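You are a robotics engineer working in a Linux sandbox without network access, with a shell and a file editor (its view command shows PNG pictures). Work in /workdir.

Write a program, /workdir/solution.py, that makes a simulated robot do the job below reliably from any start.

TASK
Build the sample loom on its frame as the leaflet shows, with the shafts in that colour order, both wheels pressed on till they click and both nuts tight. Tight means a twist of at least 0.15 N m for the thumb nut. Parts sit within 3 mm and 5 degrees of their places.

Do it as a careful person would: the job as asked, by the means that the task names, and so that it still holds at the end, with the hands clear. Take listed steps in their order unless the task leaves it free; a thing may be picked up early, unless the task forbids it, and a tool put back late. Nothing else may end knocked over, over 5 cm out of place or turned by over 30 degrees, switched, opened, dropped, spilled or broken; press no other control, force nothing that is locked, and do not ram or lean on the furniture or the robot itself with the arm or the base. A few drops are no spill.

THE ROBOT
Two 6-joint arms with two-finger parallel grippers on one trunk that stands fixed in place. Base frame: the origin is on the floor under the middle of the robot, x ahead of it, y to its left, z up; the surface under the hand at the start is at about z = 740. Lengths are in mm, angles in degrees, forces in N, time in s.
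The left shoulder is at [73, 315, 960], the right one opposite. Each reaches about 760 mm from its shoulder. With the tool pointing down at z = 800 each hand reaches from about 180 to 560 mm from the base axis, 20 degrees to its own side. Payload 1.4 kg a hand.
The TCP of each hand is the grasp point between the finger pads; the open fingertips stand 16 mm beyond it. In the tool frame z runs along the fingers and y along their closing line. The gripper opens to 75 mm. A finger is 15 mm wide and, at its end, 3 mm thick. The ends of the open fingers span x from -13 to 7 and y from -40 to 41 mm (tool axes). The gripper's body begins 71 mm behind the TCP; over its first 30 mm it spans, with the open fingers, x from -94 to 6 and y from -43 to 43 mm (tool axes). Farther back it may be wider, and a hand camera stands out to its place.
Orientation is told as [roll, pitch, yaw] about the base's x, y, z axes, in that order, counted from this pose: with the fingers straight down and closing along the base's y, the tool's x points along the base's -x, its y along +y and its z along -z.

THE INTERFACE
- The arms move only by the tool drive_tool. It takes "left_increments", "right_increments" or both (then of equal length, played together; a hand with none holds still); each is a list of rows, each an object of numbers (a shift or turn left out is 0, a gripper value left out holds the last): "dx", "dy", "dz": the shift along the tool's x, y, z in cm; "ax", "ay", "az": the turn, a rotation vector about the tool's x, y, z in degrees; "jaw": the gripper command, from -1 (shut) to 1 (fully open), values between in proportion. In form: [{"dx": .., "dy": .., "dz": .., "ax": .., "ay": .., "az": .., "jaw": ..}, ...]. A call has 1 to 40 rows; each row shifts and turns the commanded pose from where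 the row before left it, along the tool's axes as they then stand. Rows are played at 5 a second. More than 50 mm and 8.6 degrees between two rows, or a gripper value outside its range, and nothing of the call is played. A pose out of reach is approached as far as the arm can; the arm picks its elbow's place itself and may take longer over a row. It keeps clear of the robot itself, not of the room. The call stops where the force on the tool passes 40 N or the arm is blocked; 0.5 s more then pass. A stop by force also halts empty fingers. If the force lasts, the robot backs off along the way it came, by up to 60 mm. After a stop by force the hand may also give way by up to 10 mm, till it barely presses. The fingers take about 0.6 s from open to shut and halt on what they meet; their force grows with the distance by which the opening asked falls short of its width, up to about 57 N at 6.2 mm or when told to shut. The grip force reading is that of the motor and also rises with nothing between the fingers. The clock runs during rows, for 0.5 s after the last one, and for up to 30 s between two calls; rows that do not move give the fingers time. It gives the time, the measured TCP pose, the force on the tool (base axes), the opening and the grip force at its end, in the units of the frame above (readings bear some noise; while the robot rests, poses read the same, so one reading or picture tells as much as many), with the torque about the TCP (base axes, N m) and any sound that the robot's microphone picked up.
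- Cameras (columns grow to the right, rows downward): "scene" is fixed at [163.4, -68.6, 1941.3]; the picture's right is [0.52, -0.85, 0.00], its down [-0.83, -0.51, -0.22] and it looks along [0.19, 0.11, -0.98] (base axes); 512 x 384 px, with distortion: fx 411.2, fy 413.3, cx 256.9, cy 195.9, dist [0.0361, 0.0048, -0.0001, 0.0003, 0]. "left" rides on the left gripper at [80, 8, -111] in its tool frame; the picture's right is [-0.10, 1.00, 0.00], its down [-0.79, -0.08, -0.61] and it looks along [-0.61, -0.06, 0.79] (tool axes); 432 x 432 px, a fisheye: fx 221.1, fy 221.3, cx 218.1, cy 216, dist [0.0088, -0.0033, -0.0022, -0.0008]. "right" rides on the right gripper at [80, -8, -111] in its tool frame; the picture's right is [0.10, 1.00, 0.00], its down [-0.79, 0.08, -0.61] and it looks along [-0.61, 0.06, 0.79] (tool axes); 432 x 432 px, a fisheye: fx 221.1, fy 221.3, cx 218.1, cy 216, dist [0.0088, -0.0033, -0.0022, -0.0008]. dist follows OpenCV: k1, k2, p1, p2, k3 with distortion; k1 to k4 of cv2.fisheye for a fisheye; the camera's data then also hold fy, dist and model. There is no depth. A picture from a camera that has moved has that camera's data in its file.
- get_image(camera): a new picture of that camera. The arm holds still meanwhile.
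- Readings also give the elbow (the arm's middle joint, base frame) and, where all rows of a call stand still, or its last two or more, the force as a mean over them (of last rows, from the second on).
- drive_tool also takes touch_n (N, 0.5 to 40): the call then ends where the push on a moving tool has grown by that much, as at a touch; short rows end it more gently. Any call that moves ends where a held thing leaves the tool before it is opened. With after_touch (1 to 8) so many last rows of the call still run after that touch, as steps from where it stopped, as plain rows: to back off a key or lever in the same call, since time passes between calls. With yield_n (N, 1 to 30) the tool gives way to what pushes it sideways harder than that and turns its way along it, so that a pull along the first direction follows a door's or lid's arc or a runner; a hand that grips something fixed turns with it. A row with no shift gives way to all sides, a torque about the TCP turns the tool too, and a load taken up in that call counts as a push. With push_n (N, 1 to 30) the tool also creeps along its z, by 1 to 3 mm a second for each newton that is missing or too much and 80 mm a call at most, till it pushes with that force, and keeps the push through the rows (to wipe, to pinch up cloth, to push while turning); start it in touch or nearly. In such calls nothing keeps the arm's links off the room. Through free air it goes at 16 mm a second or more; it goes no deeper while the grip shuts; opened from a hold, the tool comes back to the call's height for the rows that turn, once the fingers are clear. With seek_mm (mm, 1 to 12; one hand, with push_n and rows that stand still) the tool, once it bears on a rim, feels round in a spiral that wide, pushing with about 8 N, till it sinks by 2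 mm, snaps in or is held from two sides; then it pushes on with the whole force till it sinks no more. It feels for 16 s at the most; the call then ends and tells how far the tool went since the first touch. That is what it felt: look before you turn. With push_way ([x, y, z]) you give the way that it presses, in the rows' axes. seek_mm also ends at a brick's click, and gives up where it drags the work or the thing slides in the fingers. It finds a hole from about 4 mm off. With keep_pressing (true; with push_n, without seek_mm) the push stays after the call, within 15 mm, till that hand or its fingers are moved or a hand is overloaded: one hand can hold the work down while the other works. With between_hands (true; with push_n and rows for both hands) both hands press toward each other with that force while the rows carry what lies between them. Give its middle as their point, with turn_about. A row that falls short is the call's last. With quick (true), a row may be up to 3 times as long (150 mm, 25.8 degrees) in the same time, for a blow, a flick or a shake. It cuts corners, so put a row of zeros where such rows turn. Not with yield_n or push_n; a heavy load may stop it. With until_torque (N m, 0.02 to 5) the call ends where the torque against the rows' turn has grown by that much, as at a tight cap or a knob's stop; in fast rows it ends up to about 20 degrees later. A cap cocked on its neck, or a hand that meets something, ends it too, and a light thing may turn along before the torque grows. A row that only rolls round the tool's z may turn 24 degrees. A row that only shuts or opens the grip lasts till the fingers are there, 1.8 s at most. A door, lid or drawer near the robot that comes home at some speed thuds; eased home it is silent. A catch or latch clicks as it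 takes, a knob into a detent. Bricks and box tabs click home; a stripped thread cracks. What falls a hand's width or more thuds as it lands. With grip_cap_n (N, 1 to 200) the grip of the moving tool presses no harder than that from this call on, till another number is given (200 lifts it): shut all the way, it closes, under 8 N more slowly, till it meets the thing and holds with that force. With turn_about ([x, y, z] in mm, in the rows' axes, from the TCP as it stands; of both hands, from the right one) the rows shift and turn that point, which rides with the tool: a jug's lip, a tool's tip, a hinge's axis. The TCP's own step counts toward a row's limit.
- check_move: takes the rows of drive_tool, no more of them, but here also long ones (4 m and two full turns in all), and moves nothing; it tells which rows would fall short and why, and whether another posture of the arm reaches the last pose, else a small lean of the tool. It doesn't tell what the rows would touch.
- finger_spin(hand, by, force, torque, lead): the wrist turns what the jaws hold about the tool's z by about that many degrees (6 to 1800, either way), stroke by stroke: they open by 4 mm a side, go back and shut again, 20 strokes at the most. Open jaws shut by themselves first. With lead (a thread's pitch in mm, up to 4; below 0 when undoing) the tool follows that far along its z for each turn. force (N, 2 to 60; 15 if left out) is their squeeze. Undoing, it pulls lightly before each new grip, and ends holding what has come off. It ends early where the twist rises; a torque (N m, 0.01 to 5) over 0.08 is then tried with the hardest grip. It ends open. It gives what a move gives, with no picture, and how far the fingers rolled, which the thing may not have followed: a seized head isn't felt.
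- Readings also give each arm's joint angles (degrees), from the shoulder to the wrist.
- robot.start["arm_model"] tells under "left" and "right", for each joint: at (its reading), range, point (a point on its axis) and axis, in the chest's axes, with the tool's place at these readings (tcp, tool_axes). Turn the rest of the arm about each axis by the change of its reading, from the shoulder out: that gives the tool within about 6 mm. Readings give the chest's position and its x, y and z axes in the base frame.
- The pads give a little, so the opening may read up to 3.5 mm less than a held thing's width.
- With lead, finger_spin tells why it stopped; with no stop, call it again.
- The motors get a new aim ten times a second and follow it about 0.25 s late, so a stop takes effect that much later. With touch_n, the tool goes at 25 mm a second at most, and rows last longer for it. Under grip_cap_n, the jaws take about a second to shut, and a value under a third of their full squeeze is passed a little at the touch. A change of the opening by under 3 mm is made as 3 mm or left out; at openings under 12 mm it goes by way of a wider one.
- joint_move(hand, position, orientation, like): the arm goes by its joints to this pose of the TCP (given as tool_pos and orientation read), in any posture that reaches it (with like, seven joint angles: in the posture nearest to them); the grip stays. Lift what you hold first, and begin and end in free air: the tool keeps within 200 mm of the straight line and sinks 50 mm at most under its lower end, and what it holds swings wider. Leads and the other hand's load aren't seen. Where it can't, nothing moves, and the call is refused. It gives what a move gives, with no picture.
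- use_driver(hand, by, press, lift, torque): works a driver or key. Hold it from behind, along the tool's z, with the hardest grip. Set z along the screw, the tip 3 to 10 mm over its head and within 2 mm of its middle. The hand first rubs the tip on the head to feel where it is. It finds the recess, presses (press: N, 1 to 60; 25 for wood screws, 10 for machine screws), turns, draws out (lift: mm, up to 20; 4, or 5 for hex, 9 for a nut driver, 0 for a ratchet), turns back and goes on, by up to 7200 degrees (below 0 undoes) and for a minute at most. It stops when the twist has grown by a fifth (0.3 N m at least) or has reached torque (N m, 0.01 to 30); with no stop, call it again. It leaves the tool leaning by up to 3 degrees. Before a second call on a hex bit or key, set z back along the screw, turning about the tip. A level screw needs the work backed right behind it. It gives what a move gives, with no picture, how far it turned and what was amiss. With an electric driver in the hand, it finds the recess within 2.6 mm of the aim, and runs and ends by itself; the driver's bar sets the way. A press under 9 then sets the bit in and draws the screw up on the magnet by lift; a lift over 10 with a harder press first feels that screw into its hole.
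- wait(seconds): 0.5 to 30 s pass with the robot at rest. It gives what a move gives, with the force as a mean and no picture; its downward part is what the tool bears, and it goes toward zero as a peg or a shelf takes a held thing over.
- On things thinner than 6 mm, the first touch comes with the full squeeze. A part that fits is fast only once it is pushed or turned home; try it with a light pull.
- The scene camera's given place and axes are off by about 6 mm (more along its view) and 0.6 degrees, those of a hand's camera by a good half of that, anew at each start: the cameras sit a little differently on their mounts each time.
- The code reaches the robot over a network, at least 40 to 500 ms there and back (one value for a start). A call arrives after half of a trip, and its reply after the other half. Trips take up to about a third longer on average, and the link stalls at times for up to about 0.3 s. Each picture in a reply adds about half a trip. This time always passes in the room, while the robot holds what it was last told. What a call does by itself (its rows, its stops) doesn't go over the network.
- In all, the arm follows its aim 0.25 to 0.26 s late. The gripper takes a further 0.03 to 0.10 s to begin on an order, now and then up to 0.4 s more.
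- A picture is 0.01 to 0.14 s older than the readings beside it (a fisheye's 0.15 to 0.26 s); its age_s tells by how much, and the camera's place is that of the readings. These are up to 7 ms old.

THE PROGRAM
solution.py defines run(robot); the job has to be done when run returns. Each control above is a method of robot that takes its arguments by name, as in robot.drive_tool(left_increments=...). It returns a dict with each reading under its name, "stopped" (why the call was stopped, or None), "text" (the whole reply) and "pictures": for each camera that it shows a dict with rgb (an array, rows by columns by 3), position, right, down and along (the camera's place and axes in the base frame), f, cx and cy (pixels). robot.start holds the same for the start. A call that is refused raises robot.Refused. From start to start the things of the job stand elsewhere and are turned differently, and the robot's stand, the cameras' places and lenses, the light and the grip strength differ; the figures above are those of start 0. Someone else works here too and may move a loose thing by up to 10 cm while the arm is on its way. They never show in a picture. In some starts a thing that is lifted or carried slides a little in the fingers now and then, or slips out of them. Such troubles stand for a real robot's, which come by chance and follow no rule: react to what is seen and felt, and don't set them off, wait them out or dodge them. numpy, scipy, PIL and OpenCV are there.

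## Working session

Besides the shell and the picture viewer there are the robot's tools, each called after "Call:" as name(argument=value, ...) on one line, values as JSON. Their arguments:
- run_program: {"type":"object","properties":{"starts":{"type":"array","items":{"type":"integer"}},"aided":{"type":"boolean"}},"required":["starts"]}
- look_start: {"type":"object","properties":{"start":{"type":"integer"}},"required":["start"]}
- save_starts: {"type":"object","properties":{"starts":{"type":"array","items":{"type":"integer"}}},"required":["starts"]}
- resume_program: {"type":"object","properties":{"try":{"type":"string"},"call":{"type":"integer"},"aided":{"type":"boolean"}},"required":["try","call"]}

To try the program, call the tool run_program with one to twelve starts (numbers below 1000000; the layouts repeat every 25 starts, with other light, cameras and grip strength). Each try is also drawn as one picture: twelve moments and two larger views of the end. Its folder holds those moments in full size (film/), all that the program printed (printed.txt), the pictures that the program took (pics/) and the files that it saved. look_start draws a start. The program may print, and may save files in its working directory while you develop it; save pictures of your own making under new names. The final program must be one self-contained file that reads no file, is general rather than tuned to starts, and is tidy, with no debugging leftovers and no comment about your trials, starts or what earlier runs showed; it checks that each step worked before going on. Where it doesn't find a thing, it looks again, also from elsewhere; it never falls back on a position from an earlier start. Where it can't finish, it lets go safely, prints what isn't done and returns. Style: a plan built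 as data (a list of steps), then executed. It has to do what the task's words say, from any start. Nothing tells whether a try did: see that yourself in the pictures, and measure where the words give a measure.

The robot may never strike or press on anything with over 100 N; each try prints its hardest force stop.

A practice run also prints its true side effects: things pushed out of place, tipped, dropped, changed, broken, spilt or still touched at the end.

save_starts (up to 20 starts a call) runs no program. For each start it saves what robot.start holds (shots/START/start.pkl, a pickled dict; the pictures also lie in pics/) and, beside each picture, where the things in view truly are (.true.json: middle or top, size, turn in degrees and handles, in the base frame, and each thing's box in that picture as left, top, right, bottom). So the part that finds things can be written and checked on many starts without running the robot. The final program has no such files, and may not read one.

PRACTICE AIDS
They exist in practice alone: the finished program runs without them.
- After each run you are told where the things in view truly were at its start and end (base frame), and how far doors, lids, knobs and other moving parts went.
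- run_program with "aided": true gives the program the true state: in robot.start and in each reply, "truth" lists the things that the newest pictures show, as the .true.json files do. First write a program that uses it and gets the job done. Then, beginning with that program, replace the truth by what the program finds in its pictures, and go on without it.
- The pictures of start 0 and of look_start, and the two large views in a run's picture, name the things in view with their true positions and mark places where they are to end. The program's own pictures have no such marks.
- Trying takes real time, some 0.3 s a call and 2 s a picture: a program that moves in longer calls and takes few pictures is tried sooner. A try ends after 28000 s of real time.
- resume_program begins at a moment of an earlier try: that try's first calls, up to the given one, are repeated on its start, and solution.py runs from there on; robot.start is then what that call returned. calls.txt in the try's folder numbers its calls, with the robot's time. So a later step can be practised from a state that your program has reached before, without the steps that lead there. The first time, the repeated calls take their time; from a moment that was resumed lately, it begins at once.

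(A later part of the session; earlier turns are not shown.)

```bash
cd /workdir; cat src/grasps.py src/plan.py src/steps.py
```

```text
from arm import *

# ---------------------------------------------------------------- ways to take hold of each kind of part
# tool: its pose on the part; depth: how far the part reaches between the fingers; back: the way out (tool axes).
Grasp = collections.namedtuple("Grasp", "tool width cost family depth back", defaults=[-Z])


def sash_sites(height):
    return ([((0, y, height - 7), X, 8, abs(y) / 90) for y in (0, -45, 45, -75, 75, -100, 100)]
            + [((0, y, 50), X, 8, 2.0) for y in both(102)])


# Where the pads may meet a part: point, closing direction, width there, and how poor a hold that is.
SITES = {
    "roller": [((0, y, 0), X, 30, abs(y) / 40) for y in (0, -60, 60)],
    "wheel": [((0, y, 0), X, 48, abs(y) / 6) for y in (0, -3, 3)] + [((0, 0, 14), Y, 18, 0.3)],
    "beam": [((0, y, 9), axis, width, abs(y) / 50) for y in (0, -45, 45, -90, 90) for axis, width in ((X, 22), (Z, 18))],
    "post": [((x, 0, z), Y, 24, abs(x) / 40 + (130 - z) / 80) for x in (0, -34, 34) for z in (130, 90, 55, 20)],
    "top": [((x, y, 6), Y, 39, 0.5 + abs(x) / 50) for x in (0, -25, 25) for y in both(108.5)]
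    + [((x, y, 6), axis, width, 0.7 + abs(y) / 60) for x in both(44.5) for y in (0, -65, 65) for axis, width in ((X, 13), (Z, 12))]
    + [((x, y, 6), Z, 12, 1.5) for x in both(30) for y in both(112)],
    "arm": [((0, 0, z), axis, width, (82 - z) / 50) for z in (82, 50, 15) for axis, width in ((X, 26), (Y, 24))],
    "reed": sash_sites(93),
    "cap": [((0, y, 27), X, 14, abs(y) / 50) for y in (0, -25, 25)]
    + [((0, y, 9), axis, width, abs(y) / 50) for y in (-60, 60, -95, 95) for axis, width in ((X, 24), (Z, 18))],
    **{colour: sash_sites(100) + [((0, y, 176), X, 13, 0.4), ((0, y, 176), Y, 24, 0.4), ((0, y, 140), X, 8, 0.6)]
       for colour, y in KNOBS.items()}}
BITES = {3: 1.2, 6: 0.5, 11: 0.2, 17: 0.0}
ROUND_ABOUT = {"roller": Y, "wheel": Y, "nut": Z}
REVERSIBLE = "beam", "top", "cap", "reed"

# With the jaws across a wheel and the rail behind it: where the roller's axis passes the fingers (tool x, z).
PINCHES = [Grasp(pose((0, 13, 0), np.diag([-s, s, -1.0])) @ pose((-x, 0, -z)), 44, cost, (s, x), 20)
           for x, z, cost in ((22.3, 5, 0), (17.3, 27.8, 0.8), (-2, 32.2, 0.4)) for s in both(1)]


def symmetries(kind):
    """The turns that leave a part the same, each with a cost."""
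    if kind in ROUND_ABOUT:
        return [(pose(turn=rot(ROUND_ABOUT[kind] * a * DEG)), 0.0) for a in range(0, 360, 15)]
    return [(np.eye(4), 0.0)] + [(yawed(0, 0, 0, 180), 0.3)] * (kind in REVERSIBLE)


def nut_grasps():
    """From above, at any lean, with the fingertips just clear of what the nut lies on; slanting jaws and short bites cost more."""
    found = []
    for lean, slant, bite in itertools.product(range(-60, 61, 4), (0, -11, 11, -22, 22), (7, 4, 1)):
        tool = pose(turn=rot(X * slant * DEG) @ rot(-Y * lean * DEG) @ POINTING_DOWN)
        tips = apply(tool, [(x, y, 16) for x in (-9, 5.5) for y in both(15)])
        ahead = tips[:, 0].max() - bite - 2 if lean >= 0 else tips[:, 0].min() + bite + 2
        tool = shifted(tool, (-ahead, -tips[:, 1].mean(), 2.6 - apply(tool, np.vstack(finger_points(36, 8)))[:, 2].min()))
        found.append(Grasp(tool, 28, abs(lean) / 60 + (slant / 11) ** 2 + (7 - bite) ** 2 / 30, (lean // 12, slant), 15, tool[2, :3]))
    return sorted(found, key=lambda grasp: grasp.cost)


@functools.lru_cache(maxsize=None)
def grasps_on(kind, shape):
    """Tool poses in the part's axes at which only the pads touch it, best first. A family differs only in its bite."""
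    if kind == "nut":
        return nut_grasps()
    found, body = [], [(shape, np.eye(4))]
    ways = itertools.product(SITES[kind], (1,) if kind in ROUND_ABOUT else both(1), np.arange(0, 360, 10) * DEG)
    for family, ((point, closing, width, cost), sign, angle) in enumerate(ways):
        along = X if closing @ Z else -Z
        for bite, poor in BITES.items():
            tool = pose(point, np.c_[np.cross(sign * closing, along), sign * closing, along] @ rot(Y * angle)) @ pose((2.5, 0, bite - 16))
            if clearance(moved_balls(tool, hand_balls(width + 6)), body, 3) > 2.4 and clearance(moved_balls(tool, HAND_BALLS), body, 9) > 8:
                depth = next(d for d in range(5, 300, 5) if clearance(moved_balls(tool @ pose(-Z * d), hand_balls(0)), body, 1) > 0)
                found.append(Grasp(tool, width, cost + poor + max(depth - 30, 0) / 25, family, depth))
    return sorted((grasp for grasp in found if grasp.depth <= 65), key=lambda grasp: grasp.cost)
from grasps import *
from scipy.sparse.csgraph import dijkstra

# ---------------------------------------------------------------- choosing holds, meeting places and routes
BACK_OFF, LIFT, JAW_ROOM, RELEASE_ROOM, PASS_COST = 50.0, 45.0, 16.0, 6.5, 5.0
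Hold = collections.namedtuple("Hold", "cost arm grasp")


def backed(tool, distance=BACK_OFF, back=-Z):
    """Tool poses drawn back along a way in their own axes."""
    out = tool.copy()
    out[..., :3, 3] += distance * (tool[..., :3, :3] * back[..., None, :]).sum(-1)
    return out


def balls_of(arm, q=None, opening=None):
    """Balls that cover an arm and what it holds, at joint angles q."""
    q = arm.joints if q is None else q
    balls = arm_balls(arm.hand, q, arm.opening if opening is None else opening)
    if arm.load is None:
        return balls
    return np.vstack([balls, as_balls(apply(forward(arm.hand, q) @ arm.load.value, arm.load.shape.skin), 1.0)])


def picking_stops(tool, back):
    """The poses that a hand goes through to take a part, each with the room left between part and jaws."""
    return [(tool, JAW_ROOM), (backed(tool, BACK_OFF, back), JAW_ROOM), (shifted(tool, Z * LIFT), 0)]


def placing_stops(hover, turns, tool, back):
    """The same for fitting a part from where it hovers, and turning it there."""
    return [(turn @ tool, RELEASE_ROOM) for turn in [np.eye(4), *turns]] + [
        (shifted(tool, hover), 0), (shifted(tool, hover / 2), 0), (backed(tool, 35, back), RELEASE_ROOM)]


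class Access:
    """How well an arm can use each grasp on a part at some place. Reach is worked out at once, room when asked for.

    effort adds a cost for the joint angles at the first stop; spare scales the margins that are asked for."""

    def __init__(self, arm, kind, place, grasps, stops, bodies, effort=None, spare=1.0):
        self.arm, self.grasps, self.bodies, self.effort, self.least, self.known = arm, grasps, bodies, effort, 1.8 * spare ** 2, {}
        self.turns, extra = map(np.array, zip(*symmetries(kind)))
        tools, self.rooms = zip(*stops(place @ self.turns @ np.array([grasp.tool for grasp in grasps])[:, None],
                                       np.array([grasp.back for grasp in grasps])[:, None]))
        self.joints, margin = arm.solve(np.stack(tools, 2))
        self.strain = np.where(margin.min(2) > 3 * spare, 12 / np.maximum(margin.min(2), 1) + extra, np.inf)
        self.bound = self.strain.min(1)

    def best(self, number):
        """The least cost of a grasp over the part's symmetries (infinite if there is no room), and that symmetry."""
        if number not in self.known:
            best = np.inf, None
            for k in np.argsort(self.strain[number]):
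                if self.strain[number, k] >= best[0] - 0.2:
                    break
                cost, gap = self.strain[number, k] + (self.effort(self.joints[number, k, 0]) if self.effort else 0), 10.0
                for q, room in zip(self.joints[number, k], self.rooms):
                    if gap > self.least and cost + 4 / gap - 0.4 < best[0]:
                        gap = clearance(arm_balls(self.arm.hand, q, min(self.grasps[number].width + room, 75)), self.bodies, gap)
                if gap > self.least and cost + 4 / gap - 0.4 < best[0]:
                    best = cost + 4 / gap - 0.4, self.turns[k]
            self.known[number] = best
        return self.known[number]

    def hold(self, number, weight):
        """The hold by a grasp, with the part's symmetry worked in."""
        (cost, turn), grasp = self.best(number), self.grasps[number]
        return Hold(cost + weight * grasp.cost, self.arm, grasp._replace(tool=turn @ grasp.tool))

    def holds(self, weight):
        """The best hold of each family."""
        found = {}
        for number, grasp in enumerate(self.grasps):
            if grasp.family not in found and np.isfinite(self.bound[number]) and np.isfinite(self.best(number)[0]):
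                found[grasp.family] = self.hold(number, weight)
        return list(found.values())


def direct_hold(picking, placing):
    """The best hold with which one arm can both take a part and fit it, in a list; an empty list if there is none."""
    bounds, found = picking.bound + placing.bound + 3 * np.array([grasp.cost for grasp in picking.grasps]), []
    for number in np.argsort(bounds):
        if bounds[number] >= (found[0].cost if found else np.inf):
            break
        if np.isfinite(placing.best(number)[0]) and np.isfinite(picking.best(number)[0]):
            hold = picking.hold(number, 3)
            found = [min(found + [hold._replace(cost=hold.cost + placing.best(number)[0])], key=lambda h: h.cost)]
    return found


def hands_fit(a, b):
    """Whether two hands can hold one part by these grasps, and come and go."""
    for step, distances in ((40, [0]), (13, (0, 30))):
        swept = [np.vstack([moved_balls(backed(g.tool, d), hand_balls(min(g.width + JAW_ROOM, 75), step)) for d in distances]) for g in (a, b)]
        if gap_between(*swept, 12) < 11:
            return False
    return True


MEETING_TURNS = Rotation.random(1500, random_state=0).as_matrix()
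MEETING_SPOTS = np.random.default_rng(0).uniform((260, -90, 960), (470, 90, 1160), (1500, 3))


def meeting_place(giver, taker, shape, bodies):
    """A pose in free air for a part at which both holds are within easy reach, or None."""
    places = np.tile(np.eye(4), (len(MEETING_TURNS), 1, 1))
    places[:, :3, :3] = MEETING_TURNS
    places[:, :3, 3] = MEETING_SPOTS - MEETING_TURNS @ (giver.grasp.tool[:3, 3] + taker.grasp.tool[:3, 3]) / 2
    joints, margins = zip(*(hold.arm.solve(backed(places @ hold.grasp.tool, d)) for hold in (giver, taker) for d in (0, BACK_OFF)))
    margin = np.min(margins, 0)
    for k in np.argsort(-margin)[:min(12, (margin > 8).sum())]:
        a, a_back, b, b_back = (arm_balls(hold.arm.hand, q[k], hold.grasp.width) for hold, q in zip((giver, giver, taker, taker), joints))
        if clearance(np.vstack([a, a_back, b, b_back, as_balls(apply(places[k], shape.skin))]), bodies) > 25 and (
                min(gap_between(a, b), gap_between(a_back, b), gap_between(a, b_back)) > 11):
            return places[k]
    return None


def relay(part, firsts, lasts, bodies):
    """The cheapest chain of holds found from one of firsts to one of lasts, passed from hand to hand up to three times."""
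    turns = [turn for turn, _ in symmetries(part.kind)[::2 if part.kind in ROUND_ABOUT else 1]]

    def turned(holds):
        return [hold._replace(grasp=hold.grasp._replace(tool=turn @ hold.grasp.tool)) for hold in holds for turn in turns]

    def passes(chains, holds, scatter):
        """Longer chains, cheap ones first."""
        costs = np.add.outer([sum(h.cost for h in chain) for chain in chains], [h.cost for h in holds])
        costs += scatter * np.random.default_rng(0).uniform(size=costs.shape)
        costs[np.equal.outer([chain[-1].arm.hand for chain in chains], [h.arm.hand for h in holds])] = np.inf
        tried = 0
        for i, j in zip(*np.unravel_index(np.argsort(costs, None)[:min(5000, np.isfinite(costs).sum())], costs.shape)):
            if tried < 150 and hands_fit(chains[i][-1].grasp, holds[j].grasp):
                tried += 1
                if meeting_place(chains[i][-1], holds[j], part.shape, bodies) is not None:
                    yield chains[i] + [holds[j]]

    chains, lasts = [[hold] for hold in firsts], turned(lasts)
    for _ in range(3 if firsts and lasts else 0):
        found = [chain for scatter in (0.3, 6) for chain in itertools.islice(passes(chains, lasts, scatter), 1)]
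        if found:
            return min(found, key=lambda chain: sum(h.cost for h in chain))
        between = [Hold(grasp.cost, arm, grasp) for grasp in grasps_on(part.kind, part.shape) for arm in (firsts[0].arm, firsts[0].arm.other)]
        chains = list(itertools.islice(passes(chains, turned(between), 4), 40))
        if not chains:
            break
    return []


def route(arm, goal, bodies, opening=None):
    """Joint angles to pass through, in straight lines, on a free way to the goal, and the room (mm) kept on that way."""
    other, rng, gaps = balls_of(arm.other), np.random.default_rng(0), {}

    def gap(q):
        if q.tobytes() not in gaps:
            balls = balls_of(arm, q, opening)
            gaps[q.tobytes()] = min(clearance(balls, bodies), gap_between(balls, other))
        return gaps[q.tobytes()]

    ends = [(forward(arm.hand, q), gap(q)) for q in (arm.joints, goal)]

    def free(q, wish):
        tool = forward(arm.hand, q)
        return gap(q) >= min(wish, *(room - 1.5 + 0.1 * max(np.linalg.norm(offset(end, tool)[:3]) - 40, 0) for end, room in ends))

    def joined(a, b, wish):
        path = steps_between(arm.hand, a, b, 12, 3)
        return all(free(path[i], wish) for i in rng.permutation(len(path)))

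    def waypoints():
        for (tool, _), height in itertools.product(ends, (50, 110, 170, 240)):
            yield from (shifted(tool, Z * height), backed(tool, height), shifted(backed(tool, 60), Z * height))
        while True:
            tool, size = forward(arm.hand, arm.joints + rng.choice([0, 1, rng.uniform()]) * (goal - arm.joints)), rng.uniform(0.2, 1)
            yield shifted(nudged(tool, rng.normal(size=6) * spread(0, 25 * size)), rng.normal((-40, 0, 170), 80) * size)

    for wish, count in ((22, 0), (22, 60), (14, 110), (7, 220)):
        solved = map(arm.solve, itertools.islice(waypoints(), count * 5))
        nodes = [arm.joints, goal, *itertools.islice((q for q, margin in solved if margin > 2.5 and free(q, wish)), count)]
        lengths, checked = cdist(nodes, nodes, "euclidean", w=(4, 4, 3, 1.5, 1, 1)) ** 1.25 + 0.15, set()
        for _ in range(2 * count + 1):
            total, before = dijkstra(lengths, indices=0, return_predecessors=True)
            if not np.isfinite(total[1]):
                break
            way = [1] if count else [0, 1]
            while way[0] != 0:
                way.insert(0, before[way[0]])
            for a, b in zip(way, way[1:]):
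                if (a, b) not in checked and not joined(nodes[a], nodes[b], wish):
                    lengths[a, b] = lengths[b, a] = 0
                    break
                checked.add((a, b))
            else:
                corners = [nodes[i] for i in way]
                for k in range(len(corners) - 2, 0, -1):
                    if joined(corners[k - 1], corners[k + 1], wish):
                        del corners[k]
                return corners[1:], wish
    raise Trouble(f"found no free way for the {arm.hand} arm")
from bench import *

# ---------------------------------------------------------------- the leaflet, as data
# part: what to fit; seat: its pose on the frame; way: the direction in which it goes home; depth: how far it goes in;
# mates: points on the part and what each of them enters; finish: what makes it fast.
Step = collections.namedtuple("Step", "part seat way depth mates finish", defaults=[None])
SIDES = {"left": SIDE_Y, "right": -SIDE_Y}
CASTLE_TOP = RAIL_TOP + POST_HEIGHT


def upright(name, x, tenon):
    return [Step(f"{side} {name}", yawed(x, y, RAIL_TOP, 180 * (y < 0)), -Z, TENON, [((t, 0, -TENON), "frame") for t in both(tenon)])
            for side, y in SIDES.items()]


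def across(name, x, z, depth, reach, support):
    return Step(name, yawed(x, 0, z), -Z, depth,
                [((0, np.sign(y) * reach, 0), f"{side} {support}" if support else "frame") for side, y in SIDES.items()])


PLAN = [
    *[across(f"{end} roller", x, AXLE_HEIGHT, 31, 110, None) for end, x in ROLLER_X.items()],
    *[Step(f"{end} wheel", yawed(x, -136, AXLE_HEIGHT), Y, 14, [((0, 9, 0), f"{end} roller")], "press") for end, x in ROLLER_X.items()],
    *[across(f"{end} beam", BEAM_X[end], CORNER_TOP, 15, SIDE_Y, None) for end in ("back", "front")],
    *upright("post", POST_X, 25),
    *[across(f"{colour} shaft", POST_X + GROOVES[colour], RAIL_TOP, POST_HEIGHT, 106, "post") for colour in ("blue", "green", "yellow", "red")],
    across("castle top", POST_X, CASTLE_TOP, 24, SIDE_Y, "post"),
    *[Step(f"{side} nut", yawed(POST_X, y, CASTLE_TOP + 12), -Z, 12, [((0, 0, 0), f"{side} post")], "screw") for side, y in SIDES.items()],
    *upright("beater arm", ARM_X, 7),
    across("reed", ARM_X, RAIL_TOP, ARM_HEIGHT, 106, "beater arm"),
    across("beater cap", ARM_X, RAIL_TOP + ARM_HEIGHT, 13, 117, "beater arm")]
SEATS = {step.part: step.seat for step in PLAN}
```

```bash
cd /workdir; cat src/bench.py
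```

```text
from plan import *

# ---------------------------------------------------------------- the workbench: what is on it, and looking at it
def aimed(position, heading, tilt):
    """A tool pose that leans forward from straight down by tilt, toward a heading (degrees)."""
    return pose(position, rot(Z * heading * DEG) @ rot(-Y * tilt * DEG) @ POINTING_DOWN)


PARKED = {hand: aimed((260, -520 * s, 1080), -35 * s, 25) for hand, s in SIDE.items()}
FIXTURE_AREAS = {"frame": ((300, 570), (-280, 80)), "tray": ((280, 550), (-610, -250)), "rack": ((160, 430), (50, 410)),
                 "leaflet": ((550, 820), (-340, 110))}
HOLDERS, CLUTTER_HEIGHT = ("frame", "tray", "rack"), 75
SURVEY = [
    ("right", aimed((450, -100, 1010), 20, 18), "frame"), ("right", aimed((470, -430, 990), -10, 15), "tray"),
    ("right", aimed((420, -300, 1010), 55, 35), "frame"), ("right", aimed((420, -280, 1000), -55, 25), "tray"),
    ("right", aimed((330, -450, 1000), 40, 50), "leaflet"), ("right", aimed((330, -200, 1010), -25, 40), None),
    ("left", aimed((440, 220, 1050), -10, 20), "rack"), ("left", aimed((400, 150, 1070), -70, 30), "frame"),
    ("left", aimed((440, 180, 1060), 25, 30), "rack"), ("left", aimed((300, 380, 1070), -35, 50), None),
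    ("left", aimed((520, 100, 1060), -25, 40), "leaflet"), ("left", aimed((300, 120, 1080), 15, 40), None)]
IN_HOLDER, LYING_STILL = spread((1.2, 1.5, 0.3), (0.3, 0.5, 0.6)), spread((1.0, 1.0, 0.4), (0.3, 0.3, 0.6))
ON_SOMETHING, STEADY = spread((5, 5, 6), (3, 3, 5)), spread(0.15, 0.1)
PUSHED = spread((6, 6, 0), (0, 0, 2))


def stances_of(part, ups):
    """The ways for a part to lie over the table's origin with one of these directions of its own upward."""
    found = []
    for up in ups:
        turn, axis = Rotation.align_vectors([Z], [up])[0].as_matrix(), ROUND_ABOUT.get(part.kind)
        corners = part.shape.bounds @ turn.T
        stance = pose((*-corners.mean(0)[:2], TABLE_Z + 6 - corners[:, 2].min()), turn)
        sweep = 1 if axis is not None and abs(axis @ up) > 0.9 else 180 if part.kind in (*REVERSIBLE, "wheel") and up @ Z > 0.9 else 360
        found += [yawed(0, 0, 0, a) @ stance for a in range(0, sweep, 8)]
    return found


def resting_ups(part):
    """The directions of a part that may point upward once it has come to rest."""
    size = np.ptp(part.shape.bounds, axis=0)
    ups = [s * axis for axis, height in zip(np.eye(3), size) for s in both(1) if height < 2.2 * size.min()]
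    if part.kind in ROUND_ABOUT:
        return [X] + [up for up in ups if up @ ROUND_ABOUT[part.kind] > 0]
    return ups


class Bench:
    def __init__(self, robot):
        self.belief, shapes = Belief(), kit_shapes()
        self.arms = {hand: Arm(self.belief, robot, hand) for hand in SIDE}
        self.arms["left"].other, self.arms["right"].other = self.arms["right"], self.arms["left"]
        self.table = Thing(self.belief, "table", None, None, np.eye(4), spread(0, 0))
        self.table.loosen(spread((0, 0, 4), (0.7, 0.7, 0)), pose((100, 0, TABLE_Z)))
        self.fixtures = {kind: Thing(self.belief, kind, shapes[kind], self.table, np.eye(4), spread(0, 0)) for kind in HOLDERS}
        self.parts = {name: Thing(self.belief, kind, shapes[kind], self.fixtures[fixture], place, IN_HOLDER)
                      for name, (kind, fixture, place) in PACKING.items()}
        self.fixtures["leaflet"] = Thing(self.belief, "leaflet", shapes["leaflet"], self.table, np.eye(4), spread(0, 0))
        self.frame, self.scene, self.lay = self.fixtures["frame"], [], {}

    def bodies(self, *without):
        """All that stands still, as (shape, pose)."""
        standing = [(t.shape, t.place) for t in self.scene if t not in without and not isinstance(t.parent, Arm)]
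        return standing + [(TABLE, self.table.place), (STAND, np.eye(4))]

    def move(self, arm, tool, opening=None):
        """Take an arm to a tool pose through free air, setting its jaws on the way if there is room for that, else on arrival."""
        goal, bodies = arm.reach([tool])[0], self.bodies()
        early = opening is None or min(clearance(balls_of(arm, None, w), bodies) for w in np.linspace(arm.opening, opening, 5)[1:]) > 6
        arm.travel(*route(arm, goal, bodies, opening if early else None), opening if early else None)
        if not early:
            arm.set_jaws(opening)

    def withdraw(self, arm):
        """Draw an empty hand out, backward or upward, till nothing is between or close beside its fingers."""
        bodies, options = self.bodies(), []
        least = min(clearance(balls_of(arm), bodies), 2.5) - 1.0
        for share in (0, 0.35, 0.65, 1):
            way = unit(share * Z - (1 - share) * arm.place[:3, 2])
            for distance in range(0, 121, 8):
                tool = shifted(arm.place, way * distance)
                q, margin = arm.solve(tool)
                balls = balls_of(arm, q)
                if distance and (margin < 1 or clearance(balls, bodies) < least or gap_between(balls, balls_of(arm.other)) < 8):
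                    break
                room = min(clearance(balls, bodies, 14), clearance(balls_of(arm, q, 0), bodies, 14))
                options.append((distance + 20 * share * (distance > 0) - 12 * room, distance, tool))
        _, distance, tool = min(options, key=lambda option: option[0])
        if distance:
            arm.glide(tool)

    def park(self, arm):
        if arm.miss(PARKED[arm.hand]) > 40:
            self.move(arm, PARKED[arm.hand])

    def make_room(self, arm, tool):
        """Park the other arm unless it is well clear of this arm's way to a pose."""
        way = np.linspace(arm.joints, arm.solve(tool)[0], 6)
        if min(gap_between(balls_of(arm, q), balls_of(arm.other), 90) for q in way) < 80:
            self.park(arm.other)

    def snap(self, *arms):
        """New pictures, with all that stands still fitted to them."""
        arms[0].call("wait", seconds=0.5)
        pictures = []
        for arm in arms:
            arm.lens = arm.robot.get_image(camera=arm.hand)["pictures"][arm.hand]
            pictures.append(Picture(arm.lens, functools.partial(hands_mask, arm=arm)))
        return pictures

    def landmarks(self, arm, *without):
        near = [t for t in self.scene if t.kind in HOLDERS or np.linalg.norm(t.place[:3, 3] - arm.camera.place[:3, 3]) < 420]
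        return [t for t in near if t not in without and t.kind != "leaflet" and not isinstance(t.parent, Arm)]

    def orient(self, arm, picture, *without):
        """Correct an arm's errors by the things that stand still; a poor fit is tried again with more doubt."""
        before, best = self.belief.save(), None
        for arm_doubt, frame_doubt in ((0, 0), (3, 0), (1, 1)):
            self.belief.restore(before)
            arm.doubt(arm_doubt)
            self.frame.loosen(PUSHED * frame_doubt)
            fit = track(self.belief, picture, arm.camera, self.scene, self.landmarks(arm, *without), 0.3)
            frame = fit.each.get(self.frame, Fit(0, 0.0, {}))
            share = min(fit.share, frame.share + 0.08) if frame.seen > 40 else fit.share
            if best is None or share > max(best[0] + 0.05, 0.3):
                best = share, fit, self.belief.save()
            if best[0] > 0.66 or fit.seen < 20 or (arm_doubt and frame.seen <= 40):
                break
        self.belief.restore(best[2])
        return best[1]

    def look(self, arms, part, doubts, axes=np.eye(4)):
        """Fit a part to new pictures, trying each doubt about its pose; tells how much of it should show and the share found."""
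        pictures = self.snap(*arms)
        for arm, picture in zip(arms, pictures):
            self.orient(arm, picture, part)
        before, best = self.belief.save(), None
        for wider, doubt in enumerate(doubts):
            part.loosen(doubt, axes)
            fits = sorted(zip(arms, pictures), key=lambda view: -self.in_view(part, *view))
            fits = [track(self.belief, picture, arm.camera, self.scene, [part], 0.3) for arm, picture in fits]
            seen = sum(fit.seen for fit in fits)
            share = sum(fit.seen * fit.share for fit in fits) / (seen + 1)
            if best is None or share > best[0] + 0.08:
                best = share, self.belief.save(), seen, wider
            self.belief.restore(before)
            if share > 0.75:
                break
        self.belief.restore(best[1])
        self.note("look", part, pictures, best)
        return Fit(best[2], best[0], {})

    def in_view(self, part, arm, picture):
        bodies = [(t.shape, t.place) for t in self.scene]
        return boldness(visible_edges(picture, arm.camera.place, bodies, [self.scene.index(part)])).sum()

    def note(self, *what):
        pass

    def lookouts(self, arm, points, count, ranges=(130, 380), beside_other=True):
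        """Tool poses, with their joint angles, in free air from which an arm's camera has one of the points in the clear part of its view."""
        rng, size = np.random.default_rng(int(arm.reply["time_s"])), 25000
        cameras = np.tile(np.eye(4), (size, 1, 1))
        cameras[:, :3, :3] = Rotation.random(size, random_state=rng).as_matrix()
        sights = unit(np.c_[rng.uniform(-0.4, 0.4, size), rng.uniform(-0.7, -0.15, size), np.ones(size)])
        toward = np.einsum("nij,nj->ni", cameras[:, :3, :3], sights)
        cameras[:, :3, 3] = rng.choice([*points, points.mean(0)], size) - toward * rng.uniform(*ranges, (size, 1))
        tools = cameras @ inv(arm.camera.value)
        joints, margin = arm.solve(tools)
        bodies, other = self.bodies(), balls_of(arm.other)

        def free(k):
            balls = balls_of(arm, joints[k])
            return ((balls[:, 2] - balls[:, 3]).min() > TABLE_Z + CLUTTER_HEIGHT and clearance(balls, bodies) > 24
                    and (not beside_other or gap_between(balls, other, 50) > 45))

        return [(tools[k], joints[k]) for k in itertools.islice(filter(free, np.flatnonzero((margin > 6) & (toward[:, 2] < 0.1))), count)]

    def viewpoint(self, arm, part, points, reference):
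        """A tool pose from which a picture will best tell where these points on the part lie on the reference."""
        choices = self.lookouts(arm, apply(part.place, points), 20)
        if not choices:
            raise Trouble(f"found no place for the {arm.hand} arm to look from")
        return min(choices, key=lambda c: self.doubt_after(arm, c[1], part, points, reference) + 0.004 * np.abs(c[1] - arm.joints).sum())[0]

    def doubt_after(self, arm, q, part, points, reference):
        """How unsure (mm) the points would be after a picture from these joint angles."""
        saved, reading = self.belief.save(), arm.q
        arm.q = arm.reading_at(q)
        arm.slacken(0.0)
        part.loosen(spread(0.7, 0.4))
        picture = Picture(arm.lens, functools.partial(hands_mask, arm=arm))
        edges, _, rows, gain = linearised(self.belief, picture, arm.camera, self.scene, [part, reference])
        weight = boldness(edges) / (EDGE_SIGMA ** 2 * SAMPLES_PER_FACT * 2)
        self.belief.learn(gain, np.eye(rows.shape[1]) + rows.T @ (rows * weight[:, None]))
        link = part.relative_to(reference)[1]
        links = np.vstack([adjoint(pose(-np.array(point, float)))[:3] @ link for point in points])
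        doubt = np.sqrt(np.trace(links @ self.belief.cov @ links.T) / len(points))
        self.belief.restore(saved)
        arm.q = reading
        return doubt

    def shown(self, arm, picture, tool, points):
        """How well (0 if not at all) each point would show in an arm's camera from a tool pose."""
        camera = tool @ arm.camera.value
        local = apply(inv(camera), points)
        ranges = np.linalg.norm(local, axis=1)
        free = cast([(t.shape, t.place) for t in self.scene], camera, unit(local))[0] > ranges - 12
        return free * (picture.clearance(picture.project(local)) > 12) * np.minimum(300 * (camera[2, 3] - points[:, 2]) / ranges ** 2, 1)

    def go_and_see(self, points, weights, avoid=None):
        """Move the arm whose camera can show these points best, not from a place to avoid. Gives the arm and how well each shows."""
        pictures = {arm: Picture(arm.lens, functools.partial(own_hand_mask, arm=arm)) for arm in self.arms.values() if arm.load is None}
        views = [(arm, tool, self.shown(arm, picture, tool, points)) for arm, picture in pictures.items()
                 for tool, _ in self.lookouts(arm, points, 25, (180, 380), False)
                 if avoid is None or np.linalg.norm((tool @ arm.camera.value)[:3, 3] - avoid) > 130]
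        if not views:
            raise Trouble("found no place to look from")
        arm, tool, shown = max(views, key=lambda view: view[2] @ weights)
        self.make_room(arm, tool)
        self.move(arm, tool, 75)
        return arm, shown

    def confirm(self, part, avoid, doubt):
        """Look at a part from a new side; tells whether it is there."""
        points = apply(part.place, part.shape.skin[::len(part.shape.skin) // 30 + 1])
        return self.look([self.go_and_see(points, np.ones(len(points)), avoid)[0]], part, [STEADY, doubt]).share > 0.55

    def find(self, part, reach, stances, views=4):
        """Search for a part round the place where it was last known to be."""
        self.scene, last = [thing for thing in self.scene if thing is not part], inv(self.table.place) @ part.place
        region = apply(last, part.shape.bounds.mean(0))[:2, None] + both(reach)
        points = apply(self.table.place, [(x, y, TABLE_Z + 18) for x in np.linspace(*region[0], 8) for y in np.linspace(*region[1], 8)])
        weights = np.exp(-(np.linalg.norm(points - points.mean(0), axis=1) / reach) ** 2)
        for _ in range(views):
            arm, shown = self.go_and_see(points, weights)
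            weights *= 1 - 0.9 * shown
            picture, = self.snap(arm)
            self.orient(arm, picture)
            found = search(self.belief, picture, arm.camera, self.scene + [part], self.table, part, [part], stances, region, ON_SOMETHING, 0.55)
            self.note("found", part, [picture])
            if found:
                self.scene.append(part)
                if self.confirm(part, arm.camera.place[:3, 3], spread(3, 2)):
                    return True
                self.scene.remove(part)
        part.put(self.table, last, ON_SOMETHING)
        return False

    def find_strays(self):
        """The castle top and the nuts are not always in their holders."""
        for part in self.parts.values():
            if part not in self.scene:
                self.scene.append(part)
                if not self.confirm(part, None, spread((6, 6, 2), 1)):
                    self.find(part, 225 if part.kind == "nut" else 135, stances_of(part, [Z]))

    def survey(self):
        """Find the frame, the tray and the rack, and learn the arms' errors from views all round."""
        for arm in self.arms.values():
            arm.jump(arm.q + np.array([0, 0, -4, -6, 0, 0]) * DEG)
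        self.park(self.arms["left"])
        for hand, tool, kind in SURVEY:
            arm = self.arms[hand]
            self.park(arm.other)
            self.move(arm, tool, 75)
            picture, = self.snap(arm)
            fixture = self.fixtures.get(kind)
            if fixture is not None and fixture not in self.scene:
                group = [fixture] + [t for t in self.parts.values() if t.parent is fixture and t.kind not in ("top", "nut")]
                stances = [yawed(0, 0, TABLE_Z, a) @ (LEAFLET_LEAN if kind == "leaflet" else np.eye(4)) for a in range(-15, 16, 3)]
                if kind == "leaflet":
                    self.orient(arm, picture)
                if search(self.belief, picture, arm.camera, self.scene + group, self.table, fixture, group, stances, FIXTURE_AREAS[kind],
                          spread((20, 20, 0.2), (0.02, 0.02, 6)), 0.45):
                    self.scene += group
                self.note("found", fixture, [picture])
            elif self.scene:
                self.note("survey", self.orient(arm, picture), [picture])
        missing = [kind for kind in HOLDERS if self.fixtures[kind] not in self.scene]
        if missing:
            raise Trouble("did not find the " + " or the ".join(missing))
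        self.find_strays()
```

```bash
cd /workdir; cat src/build.py
```

```text
from steps import *

# ---------------------------------------------------------------- taking parts and fitting them
IN_JAWS, SLID, SLID_FAR = spread((1.2, 0.7, 1.2), (0.8, 2.0, 0.8)), spread((0.5, 0.1, 0.5), (0.15, 0.5, 0.15)), spread((6, 0.5, 6), (1, 9, 1))
SEATED = spread((0.5, 0.7, 0.3), (0.3, 0.3, 0.4))
# For fits unlike the rest: how near (mm) the aim has to be, how far past the way in the stroke aims, and how far down counts as in.
FITS = {"roller": (1.8, 18, 6), "wheel": (1.1, 9, 4), "nut": (1.1, 4, -2)}


class Builder(Bench):
    def hover(self, step):
        """From the seat back to where the part is lined up (room axes)."""
        clear = 62 if step.part == "castle top" else step.depth + 16
        return -self.frame.place[:3, :3] @ step.way * clear

    def seat(self, step, height=0.0):
        """The part's pose at a height short of its seat, led by where its mates truly are."""
        seat = self.frame.place @ shifted(step.seat, -step.way * height)
        points = apply(seat, [point for point, _ in step.mates])
        led = np.array([point if mate == "frame" else self.lead(mate, point) for point, (_, mate) in zip(points, step.mates)])
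        way = self.frame.place[:3, :3] @ step.way
        led -= np.outer((led - points) @ way, way)
        turn = rot(np.cross(unit(points[-1] - points[0]), unit(led[-1] - led[0])))
        return pose(led.mean(0) + turn @ (seat[:3, 3] - points.mean(0)), turn @ seat[:3, :3])

    def lead(self, name, point):
        """Where a point goes that belongs to a fitted part, given how that part truly sits."""
        nominal = self.frame.place @ SEATS[name]
        return apply(self.parts[name].place @ self.nearest_turn(self.parts[name], nominal) @ inv(nominal), point)

    @staticmethod
    def nearest_turn(part, place):
        """The symmetry of a part that brings it nearest to a pose."""
        turn = part.place[:3, :3].T @ place[:3, :3]
        if part.kind in ROUND_ABOUT:
            axis = ROUND_ABOUT[part.kind]
            *vector, scalar = Rotation.from_matrix(turn).as_quat()
            return pose(turn=rot(axis * 2 * np.arctan2(axis @ vector, scalar)))
        return max((s for s, _ in symmetries(part.kind)), key=lambda s: np.trace(s[:3, :3].T @ turn))

    def off_seat(self, step):
        """The twist from the seat to the part, in the frame's axes."""
        part, seat = self.parts[step.part], self.frame.place @ step.seat
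        return np.kron(np.eye(2), step.seat[:3, :3]) @ offset(seat, part.place @ self.nearest_turn(part, seat))

    def access(self, arm, step, grasps=None):
        """How well an arm can fit a part by these grasps, or by the one it has."""
        part, seat = self.parts[step.part], self.seat(step)
        turns = [seat @ yawed(0, 0, 0, a) @ inv(seat) for a in (-20, -40) if step.finish == "screw"]
        return Access(arm, part.kind, seat, grasps or [arm.grasp._replace(tool=inv(part.value))],
                      functools.partial(placing_stops, self.hover(step), turns), self.bodies(part), spare=1.0 if grasps else 0.3)

    def chain(self, step):
        """The holds, in order, that take a part from where it is to its seat."""
        part = self.parts[step.part]
        grasps, bodies, direct = grasps_on(part.kind, part.shape), self.bodies(part), []
        placing = [self.access(arm, step, grasps) for arm in self.arms.values()]
        if isinstance(part.parent, Arm):
            firsts = [Hold(0.0, part.parent, part.parent.grasp._replace(tool=inv(part.value)))]
            if self.access(part.parent, step).holds(0):
                return firsts
        else:
            picking = [Access(arm, part.kind, part.place, grasps, picking_stops, bodies) for arm in self.arms.values()]
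            direct = sorted((hold for pair in zip(picking, placing) for hold in direct_hold(*pair)), key=lambda hold: hold.cost)[:1]
            if direct and direct[0].cost < PASS_COST + 2:
                return direct
            firsts = [hold for access in picking for hold in access.holds(1)]
        chains = [direct, relay(part, firsts, [hold for access in placing for hold in access.holds(2)], bodies)]
        if not any(chains):
            raise Trouble("found no way to hold it that reaches its place")
        return min(filter(None, chains), key=lambda chain: sum(hold.cost + PASS_COST for hold in chain))

    def lose(self, part):
        """Give up the belief that a part is held, or lies where it lay."""
        for arm in self.arms.values():
            arm.load = None if arm.load is part else arm.load
        part.put(self.table, inv(self.table.place) @ part.place, ON_SOMETHING)
        self.scene = [thing for thing in self.scene if thing is not part]

    def holds(self, arm):
        return arm.load is not None and -5 < arm.opening - arm.grasp.width < 3.5

    def check_grip(self, arm):
        if not self.holds(arm):
            raise Trouble(f"the {arm.hand} hand does not hold it (opening {arm.opening:.0f} mm)")

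    def find_again(self, part):
        """Look where a part last lay, then round about, lying as it did, then farther and lying in any way."""
        last = inv(self.table.place) @ part.place
        lay = self.lay.get(part, last)
        if np.linalg.norm((last - lay)[:2, 3]) < 60:
            part.put(self.table, lay, LYING_STILL)
            self.scene.append(part)
            if self.confirm(part, None, spread((6, 6, 3), 3)):
                return
            part.put(self.table, last, ON_SOMETHING)
        up = np.eye(3)[np.abs(lay[2, :3]).argmax()]
        if not (self.find(part, 135, stances_of(part, [up * np.sign(up @ lay[2, :3])]), 2)
                or self.find(part, 180, stances_of(part, resting_ups(part)), 3)):
            raise Trouble("did not find it")

    def look_held(self, arm, *helpers, doubt=SLID):
        self.check_grip(arm)
        return self.look([arm, *helpers], arm.load, [doubt, SLID_FAR], inv(arm.load.value))

    def close_on(self, part, hold, **options):
        """From in front of a part: look, go in and shut the jaws on it. Gives the tool's pose on the part."""
        arm, grasp = hold.arm, hold.grasp

        def tool_at(distance):
            return backed(part.place @ grasp.tool, distance, grasp.back)

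        def check(doubts):
            fit = self.look(viewers, part, doubts)
            if fit.seen > 12 and fit.share < 0.4 and not isinstance(part.parent, Arm):
                self.lose(part)
                raise Trouble("it is not where it was")
            return fit.seen

        viewers = [arm]
        if check([spread(1, 1), spread(4, 3)]) < 15 and arm.other.load is None:
            self.move(arm.other, self.viewpoint(arm.other, part, [part.shape.bounds.mean(0)], self.frame), 75)
            viewers.append(arm.other)
            check([STEADY, spread(4, 3)])
        arm.stroke(tool_at(BACK_OFF), tool_at(24), 0.7)
        check([STEADY, spread(3, 3)])
        if arm.miss(tool_at(24)) > 4:
            arm.stroke(tool_at(BACK_OFF), tool_at(24), 0.7)
        for _ in range(3):
            arm.stroke(tool_at(38), tool_at(0))
            miss = offset(tool_at(0), arm.place)
            self.note("closing", miss / spread(1, 1), arm.trim / DEG)
            if np.linalg.norm(miss[:3] * (1, 1, 0.7)) < 3.5:
                break
            arm.glide(backed(arm.place, 30, grasp.back))
            arm.stroke(tool_at(BACK_OFF), tool_at(24), 0.7)
        arm.set_jaws(0, **options)
        return nudged(grasp.tool, miss * (1, 0, 1, 0, 1, 0))

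    def attach(self, part, hold, tool):
        part.put(hold.arm, inv(tool), IN_JAWS, tool)
        hold.arm.load, hold.arm.grasp = part, hold.grasp
        self.check_grip(hold.arm)

    def pick(self, part, hold):
        arm, self.lay[part] = hold.arm, inv(self.table.place) @ part.place
        self.park(arm.other)
        self.move(arm, backed(part.place @ hold.grasp.tool, BACK_OFF, hold.grasp.back), min(hold.grasp.width + JAW_ROOM, 75))
        self.attach(part, hold, self.close_on(part, hold))
        up, skin = self.table.place[:3, 2], apply(part.place, part.shape.skin)
        rise = next((h for h in np.arange(LIFT, 180, 10) if clearance(as_balls(skin + up * h), self.bodies(), 7) > 6), LIFT)
        arm.glide(shifted(arm.place, up * rise))
        self.look_held(arm)

    def let_go(self, arm):
        arm.load = None
        arm.play([arm.command, arm.q, arm.q], min(arm.grasp.width + RELEASE_ROOM, 75))

    def pass_over(self, part, giver, taker):
        place = meeting_place(giver, taker, part.shape, self.bodies())
        if place is None:
            raise Trouble("found no place to pass it from hand to hand")
        self.park(taker.arm)
        self.move(giver.arm, place @ giver.grasp.tool)
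        self.look_held(giver.arm)
        self.move(taker.arm, backed(part.place @ taker.grasp.tool), min(taker.grasp.width + JAW_ROOM, 75))
        self.look_held(giver.arm, taker.arm)
        tool = self.close_on(part, taker)
        if abs(taker.arm.opening - taker.grasp.width) > 5:
            raise Trouble("the second hand missed it")
        self.let_go(giver.arm)
        self.attach(part, taker, tool)
        giver.arm.glide(backed(giver.arm.place, max(BACK_OFF, giver.grasp.depth + 20)))
        self.look_held(taker.arm, giver.arm)

    def fetch(self, step):
        """Get the part into the hand that will fit it."""
        part = self.parts[step.part]
        if part not in self.scene:
            self.find_again(part)
        for _ in range(6):
            chain = self.chain(step)
            self.note("chain", chain)
            if not isinstance(part.parent, Arm):
                self.pick(part, chain[0])
            elif len(chain) == 1:
                return chain[0].arm
            else:
                self.pass_over(part, *chain[:2])
        raise Trouble("could not get a hold on it that suits its place")

    def line_up(self, step, arm):
        """Bring the held part in front of its seat, with the other hand's camera on it; gives its tool pose by height."""
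        part, helper = arm.load, arm.other
        turn = self.access(arm, step).best(0)[1]

        def tool_at(height):
            return self.seat(step, height) @ turn @ inv(part.value)

        self.park(helper)
        self.move(arm, tool_at(np.linalg.norm(self.hover(step)) + 10))
        self.look_held(arm)
        arm.glide(tool_at(step.depth + 8))
        self.move(helper, self.viewpoint(helper, part, [point for point, _ in step.mates], self.frame), 75)
        return tool_at

    def misses(self, step):
        """For each mating point: how far it is beside its way in, and how far short of its seat (frame axes)."""
        part = self.parts[step.part]
        points, seat = [point for point, _ in step.mates], self.seat(step)
        now = apply(part.place @ self.nearest_turn(part, seat), points)
        heights = (apply(seat, points) - now) @ self.frame.place[:3, :3] @ step.way
        wanted = apply(self.seat(step, np.clip(heights.mean(), 0, step.depth)), points)
        aside = (now - wanted) @ self.frame.place[:3, :3]
        return aside - np.outer(aside @ step.way, step.way), heights

    def height(self, step):
        return self.misses(step)[1].max()

    def gauge(self, step, arm, doubt=SLID):
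        self.look_held(arm, arm.other, doubt=doubt)
        aside, heights = self.misses(step)
        self.note("   at", aside[:, :2] if step.way[2] else aside, heights, arm.trim / DEG)
        return np.linalg.norm(aside, axis=1).max(), heights

    def enter(self, step, arm, tool_at, rng):
        """Rehearse the stroke just short of the way in, then carry it through; where it lands on the rim, aim anew."""
        mouth, arm.trim, aim_off = step.depth, np.zeros(6), np.zeros(3)
        near, through, inside = FITS.get(arm.load.kind, (1.8, 9, 6))
        for learn in (0.7, 0.5, 0.4):
            arm.stroke(tool_at(mouth + 29), tool_at(mouth + 7), learn)
            aside, heights = self.gauge(step, arm, STEADY)
            if aside < near and np.ptp(heights) < 3:
                break
        for hop in range(4):
            arm.stroke(*(shifted(tool_at(height), aim_off) for height in (mouth + 25, mouth - through)))
            self.note("entered", *self.misses(step))
            if self.height(step) > mouth - inside:
                landed = self.frame.place[:3, :3] @ self.misses(step)[0].mean(0)
                self.work_in(step, arm, tool_at, 2.0 + 0.5 * hop, 0.8 + 0.1 * hop)
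            if self.height(step) < mouth - inside:
                return True
            arm.relax()
            arm.glide(tool_at(mouth + 10), 4.0)
            aim_off += np.cross(self.frame.place[:3, :3] @ step.way, rng.normal(size=3)) * 0.3 * hop - 0.7 * landed
        return False

    def contact(self, step, arm):
        """Where the held part meets its mates (tool axes), how far apart they are from there, and its way home (room axes)."""
        points = apply(arm.load.value @ self.nearest_turn(arm.load, self.seat(step)), [point for point, _ in step.mates])
        return points.mean(0), np.linalg.norm(points[0] - points.mean(0)), self.frame.place[:3, :3] @ step.way

    def work_in(self, step, arm, tool_at, force, size):
        """Press the part along its way with a force while rocking it about, so that it finds its way in."""
        point, span, way = self.contact(step, arm)
        tool, ahead = tool_at(self.misses(step)[1].mean()), self.frame.place[:3, 0]
        sizes = size * np.r_[0, np.linspace(0.3, 1, 20), 0.5, 0, 0]
        sides = [r * rot(way * 0.8 * k) @ ahead for k, r in enumerate(sizes)]
        spins = [r * np.sin(0.5 * k) * way * (span > 20) for k, r in enumerate(sizes)]
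        about = pose(apply(tool, point))
        joints = arm.reach([about @ pose(2 * side, rot(1.5 * spin / max(span, 60))) @ inv(about) @ tool for side, spin in zip(sides, spins)])
        arm.follow([arm.aim(q) + arm.strain(q, point, force * (way + 0.5 * side), 0.4 * force * span * spin)
                    for q, side, spin in zip(joints, sides, spins)])
        self.frame.loosen(PUSHED / 12)
        self.note("worked", force, *self.misses(step))

    def send_home(self, step, arm, tool_at):
        """Lower a part that is at its way in, working it on where it sticks; tells whether it got to its seat."""
        point, _, way = self.contact(step, arm)
        stride, stalls, seen = np.clip(7 * arm.softness(point, way), 14, 50), 0, False
        for _ in range(24):
            before = self.height(step)
            entered = before < step.depth - 7
            if entered and not stalls:
                arm.glide(tool_at(before - stride if before > stride + 8 else -3 if before < stride else 8), 3.0)
                self.note("glided", *self.misses(step))
            else:
                self.work_in(step, arm, tool_at, 2.0 + stalls, 0.4 if entered else 0.8 + 0.2 * stalls)
            stalls = 0 if self.height(step) < before - 2.5 else stalls + 1
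            if self.height(step) < 2.0 or stalls == 3:
                self.gauge(step, arm)
                if self.height(step) < 2.0 or stalls == 3:
                    break
        return self.height(step) < 4.0

    def insert(self, step, arm):
        tool_at, rng = self.line_up(step, arm), np.random.default_rng(int(arm.reply["time_s"]))
        for _ in range(2):
            if self.enter(step, arm, tool_at, rng):
                if (self.start_thread if step.finish == "screw" else self.send_home)(step, arm, tool_at):
                    return
                arm.relax()
                arm.glide(tool_at(step.depth + 12), 4.0)
        raise Trouble("it would not go in")

    def press_on(self, step):
        """Squeeze a wheel and the rail behind it between the jaws, beside the roller, till it clicks."""
        wheel, rng = self.parts[step.part], np.random.default_rng(0)

        def off_rail(arm, q):
            x, _, z = apply(inv(self.frame.place) @ forward(arm.hand, q), (-1, 0, 11))
            return rng.uniform() if z < RAIL_TOP - 4 and abs(x - step.seat[0, 3]) > 10 else np.inf

        for _ in range(4):
            holds = [hold for arm in self.arms.values() for hold in Access(
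                arm, "wheel", wheel.place, PINCHES, lambda *way: picking_stops(*way)[:2], self.bodies(), functools.partial(off_rail, arm)).holds(1)]
            if not holds:
                raise Trouble("found no way to press it on")
            hold = min(holds, key=lambda hold: hold.cost)
            arm, heard = hold.arm, len(hold.arm.sounds)
            self.note("chain", [hold])
            self.park(arm.other)
            self.move(arm, backed(wheel.place @ hold.grasp.tool), hold.grasp.width + JAW_ROOM)
            self.close_on(wheel, hold, grip_cap_n=20)
            for force in (30, 40, 200):
                self.note("pinch", arm.opening, arm.reply[arm.hand + "_gripper_force"], arm.sounds[heard:])
                if not {"snap", "click"} & {*arm.sounds[heard:]}:
                    arm.set_jaws(0, grip_cap_n=force)
            self.note("pinch", arm.opening, arm.reply[arm.hand + "_gripper_force"], arm.sounds[heard:])
            arm.play([arm.command, arm.q, arm.q], hold.grasp.width + JAW_ROOM, grip_cap_n=200)
            self.withdraw(arm)
            if {"snap", "click"} & {*arm.sounds[heard:]}:
                return
        raise Trouble("it did not click")

    def release(self, step, arm):
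        part = arm.load
        arm.relax()
        part.put(self.frame, inv(self.frame.place) @ part.place, LYING_STILL)
        self.let_go(arm)
        self.withdraw(arm)
        self.look([arm, arm.other], part, [STEADY, spread(3, 2)])
        self.note("released", self.off_seat(step) / spread(1, 1))
        part.put(self.frame, step.seat @ inv(self.nearest_turn(part, self.frame.place @ step.seat)), SEATED)

    def fit(self, step):
        arm = self.fetch(step)
        self.insert(step, arm)
        self.release(step, arm)
        if step.finish == "press":
            self.press_on(step)

    def recover(self):
        """After trouble: forget what has left a hand, and draw empty hands back."""
        for arm in self.arms.values():
            if arm.load is not None and not self.holds(arm):
                self.lose(arm.load)
            if arm.load is None and clearance(balls_of(arm, None, 0), self.bodies()) < 14:
                arm.set_jaws(min(max(arm.opening, arm.grasp.width + RELEASE_ROOM if arm.grasp else 0), 75))
                self.withdraw(arm)

    def carry_out(self, step):
        for attempt in range(5):
            try:
                return self.fit(step)
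            except Trouble as trouble:
                self.note("TROUBLE", str(trouble))
                last = trouble
                self.recover()
        raise last
```

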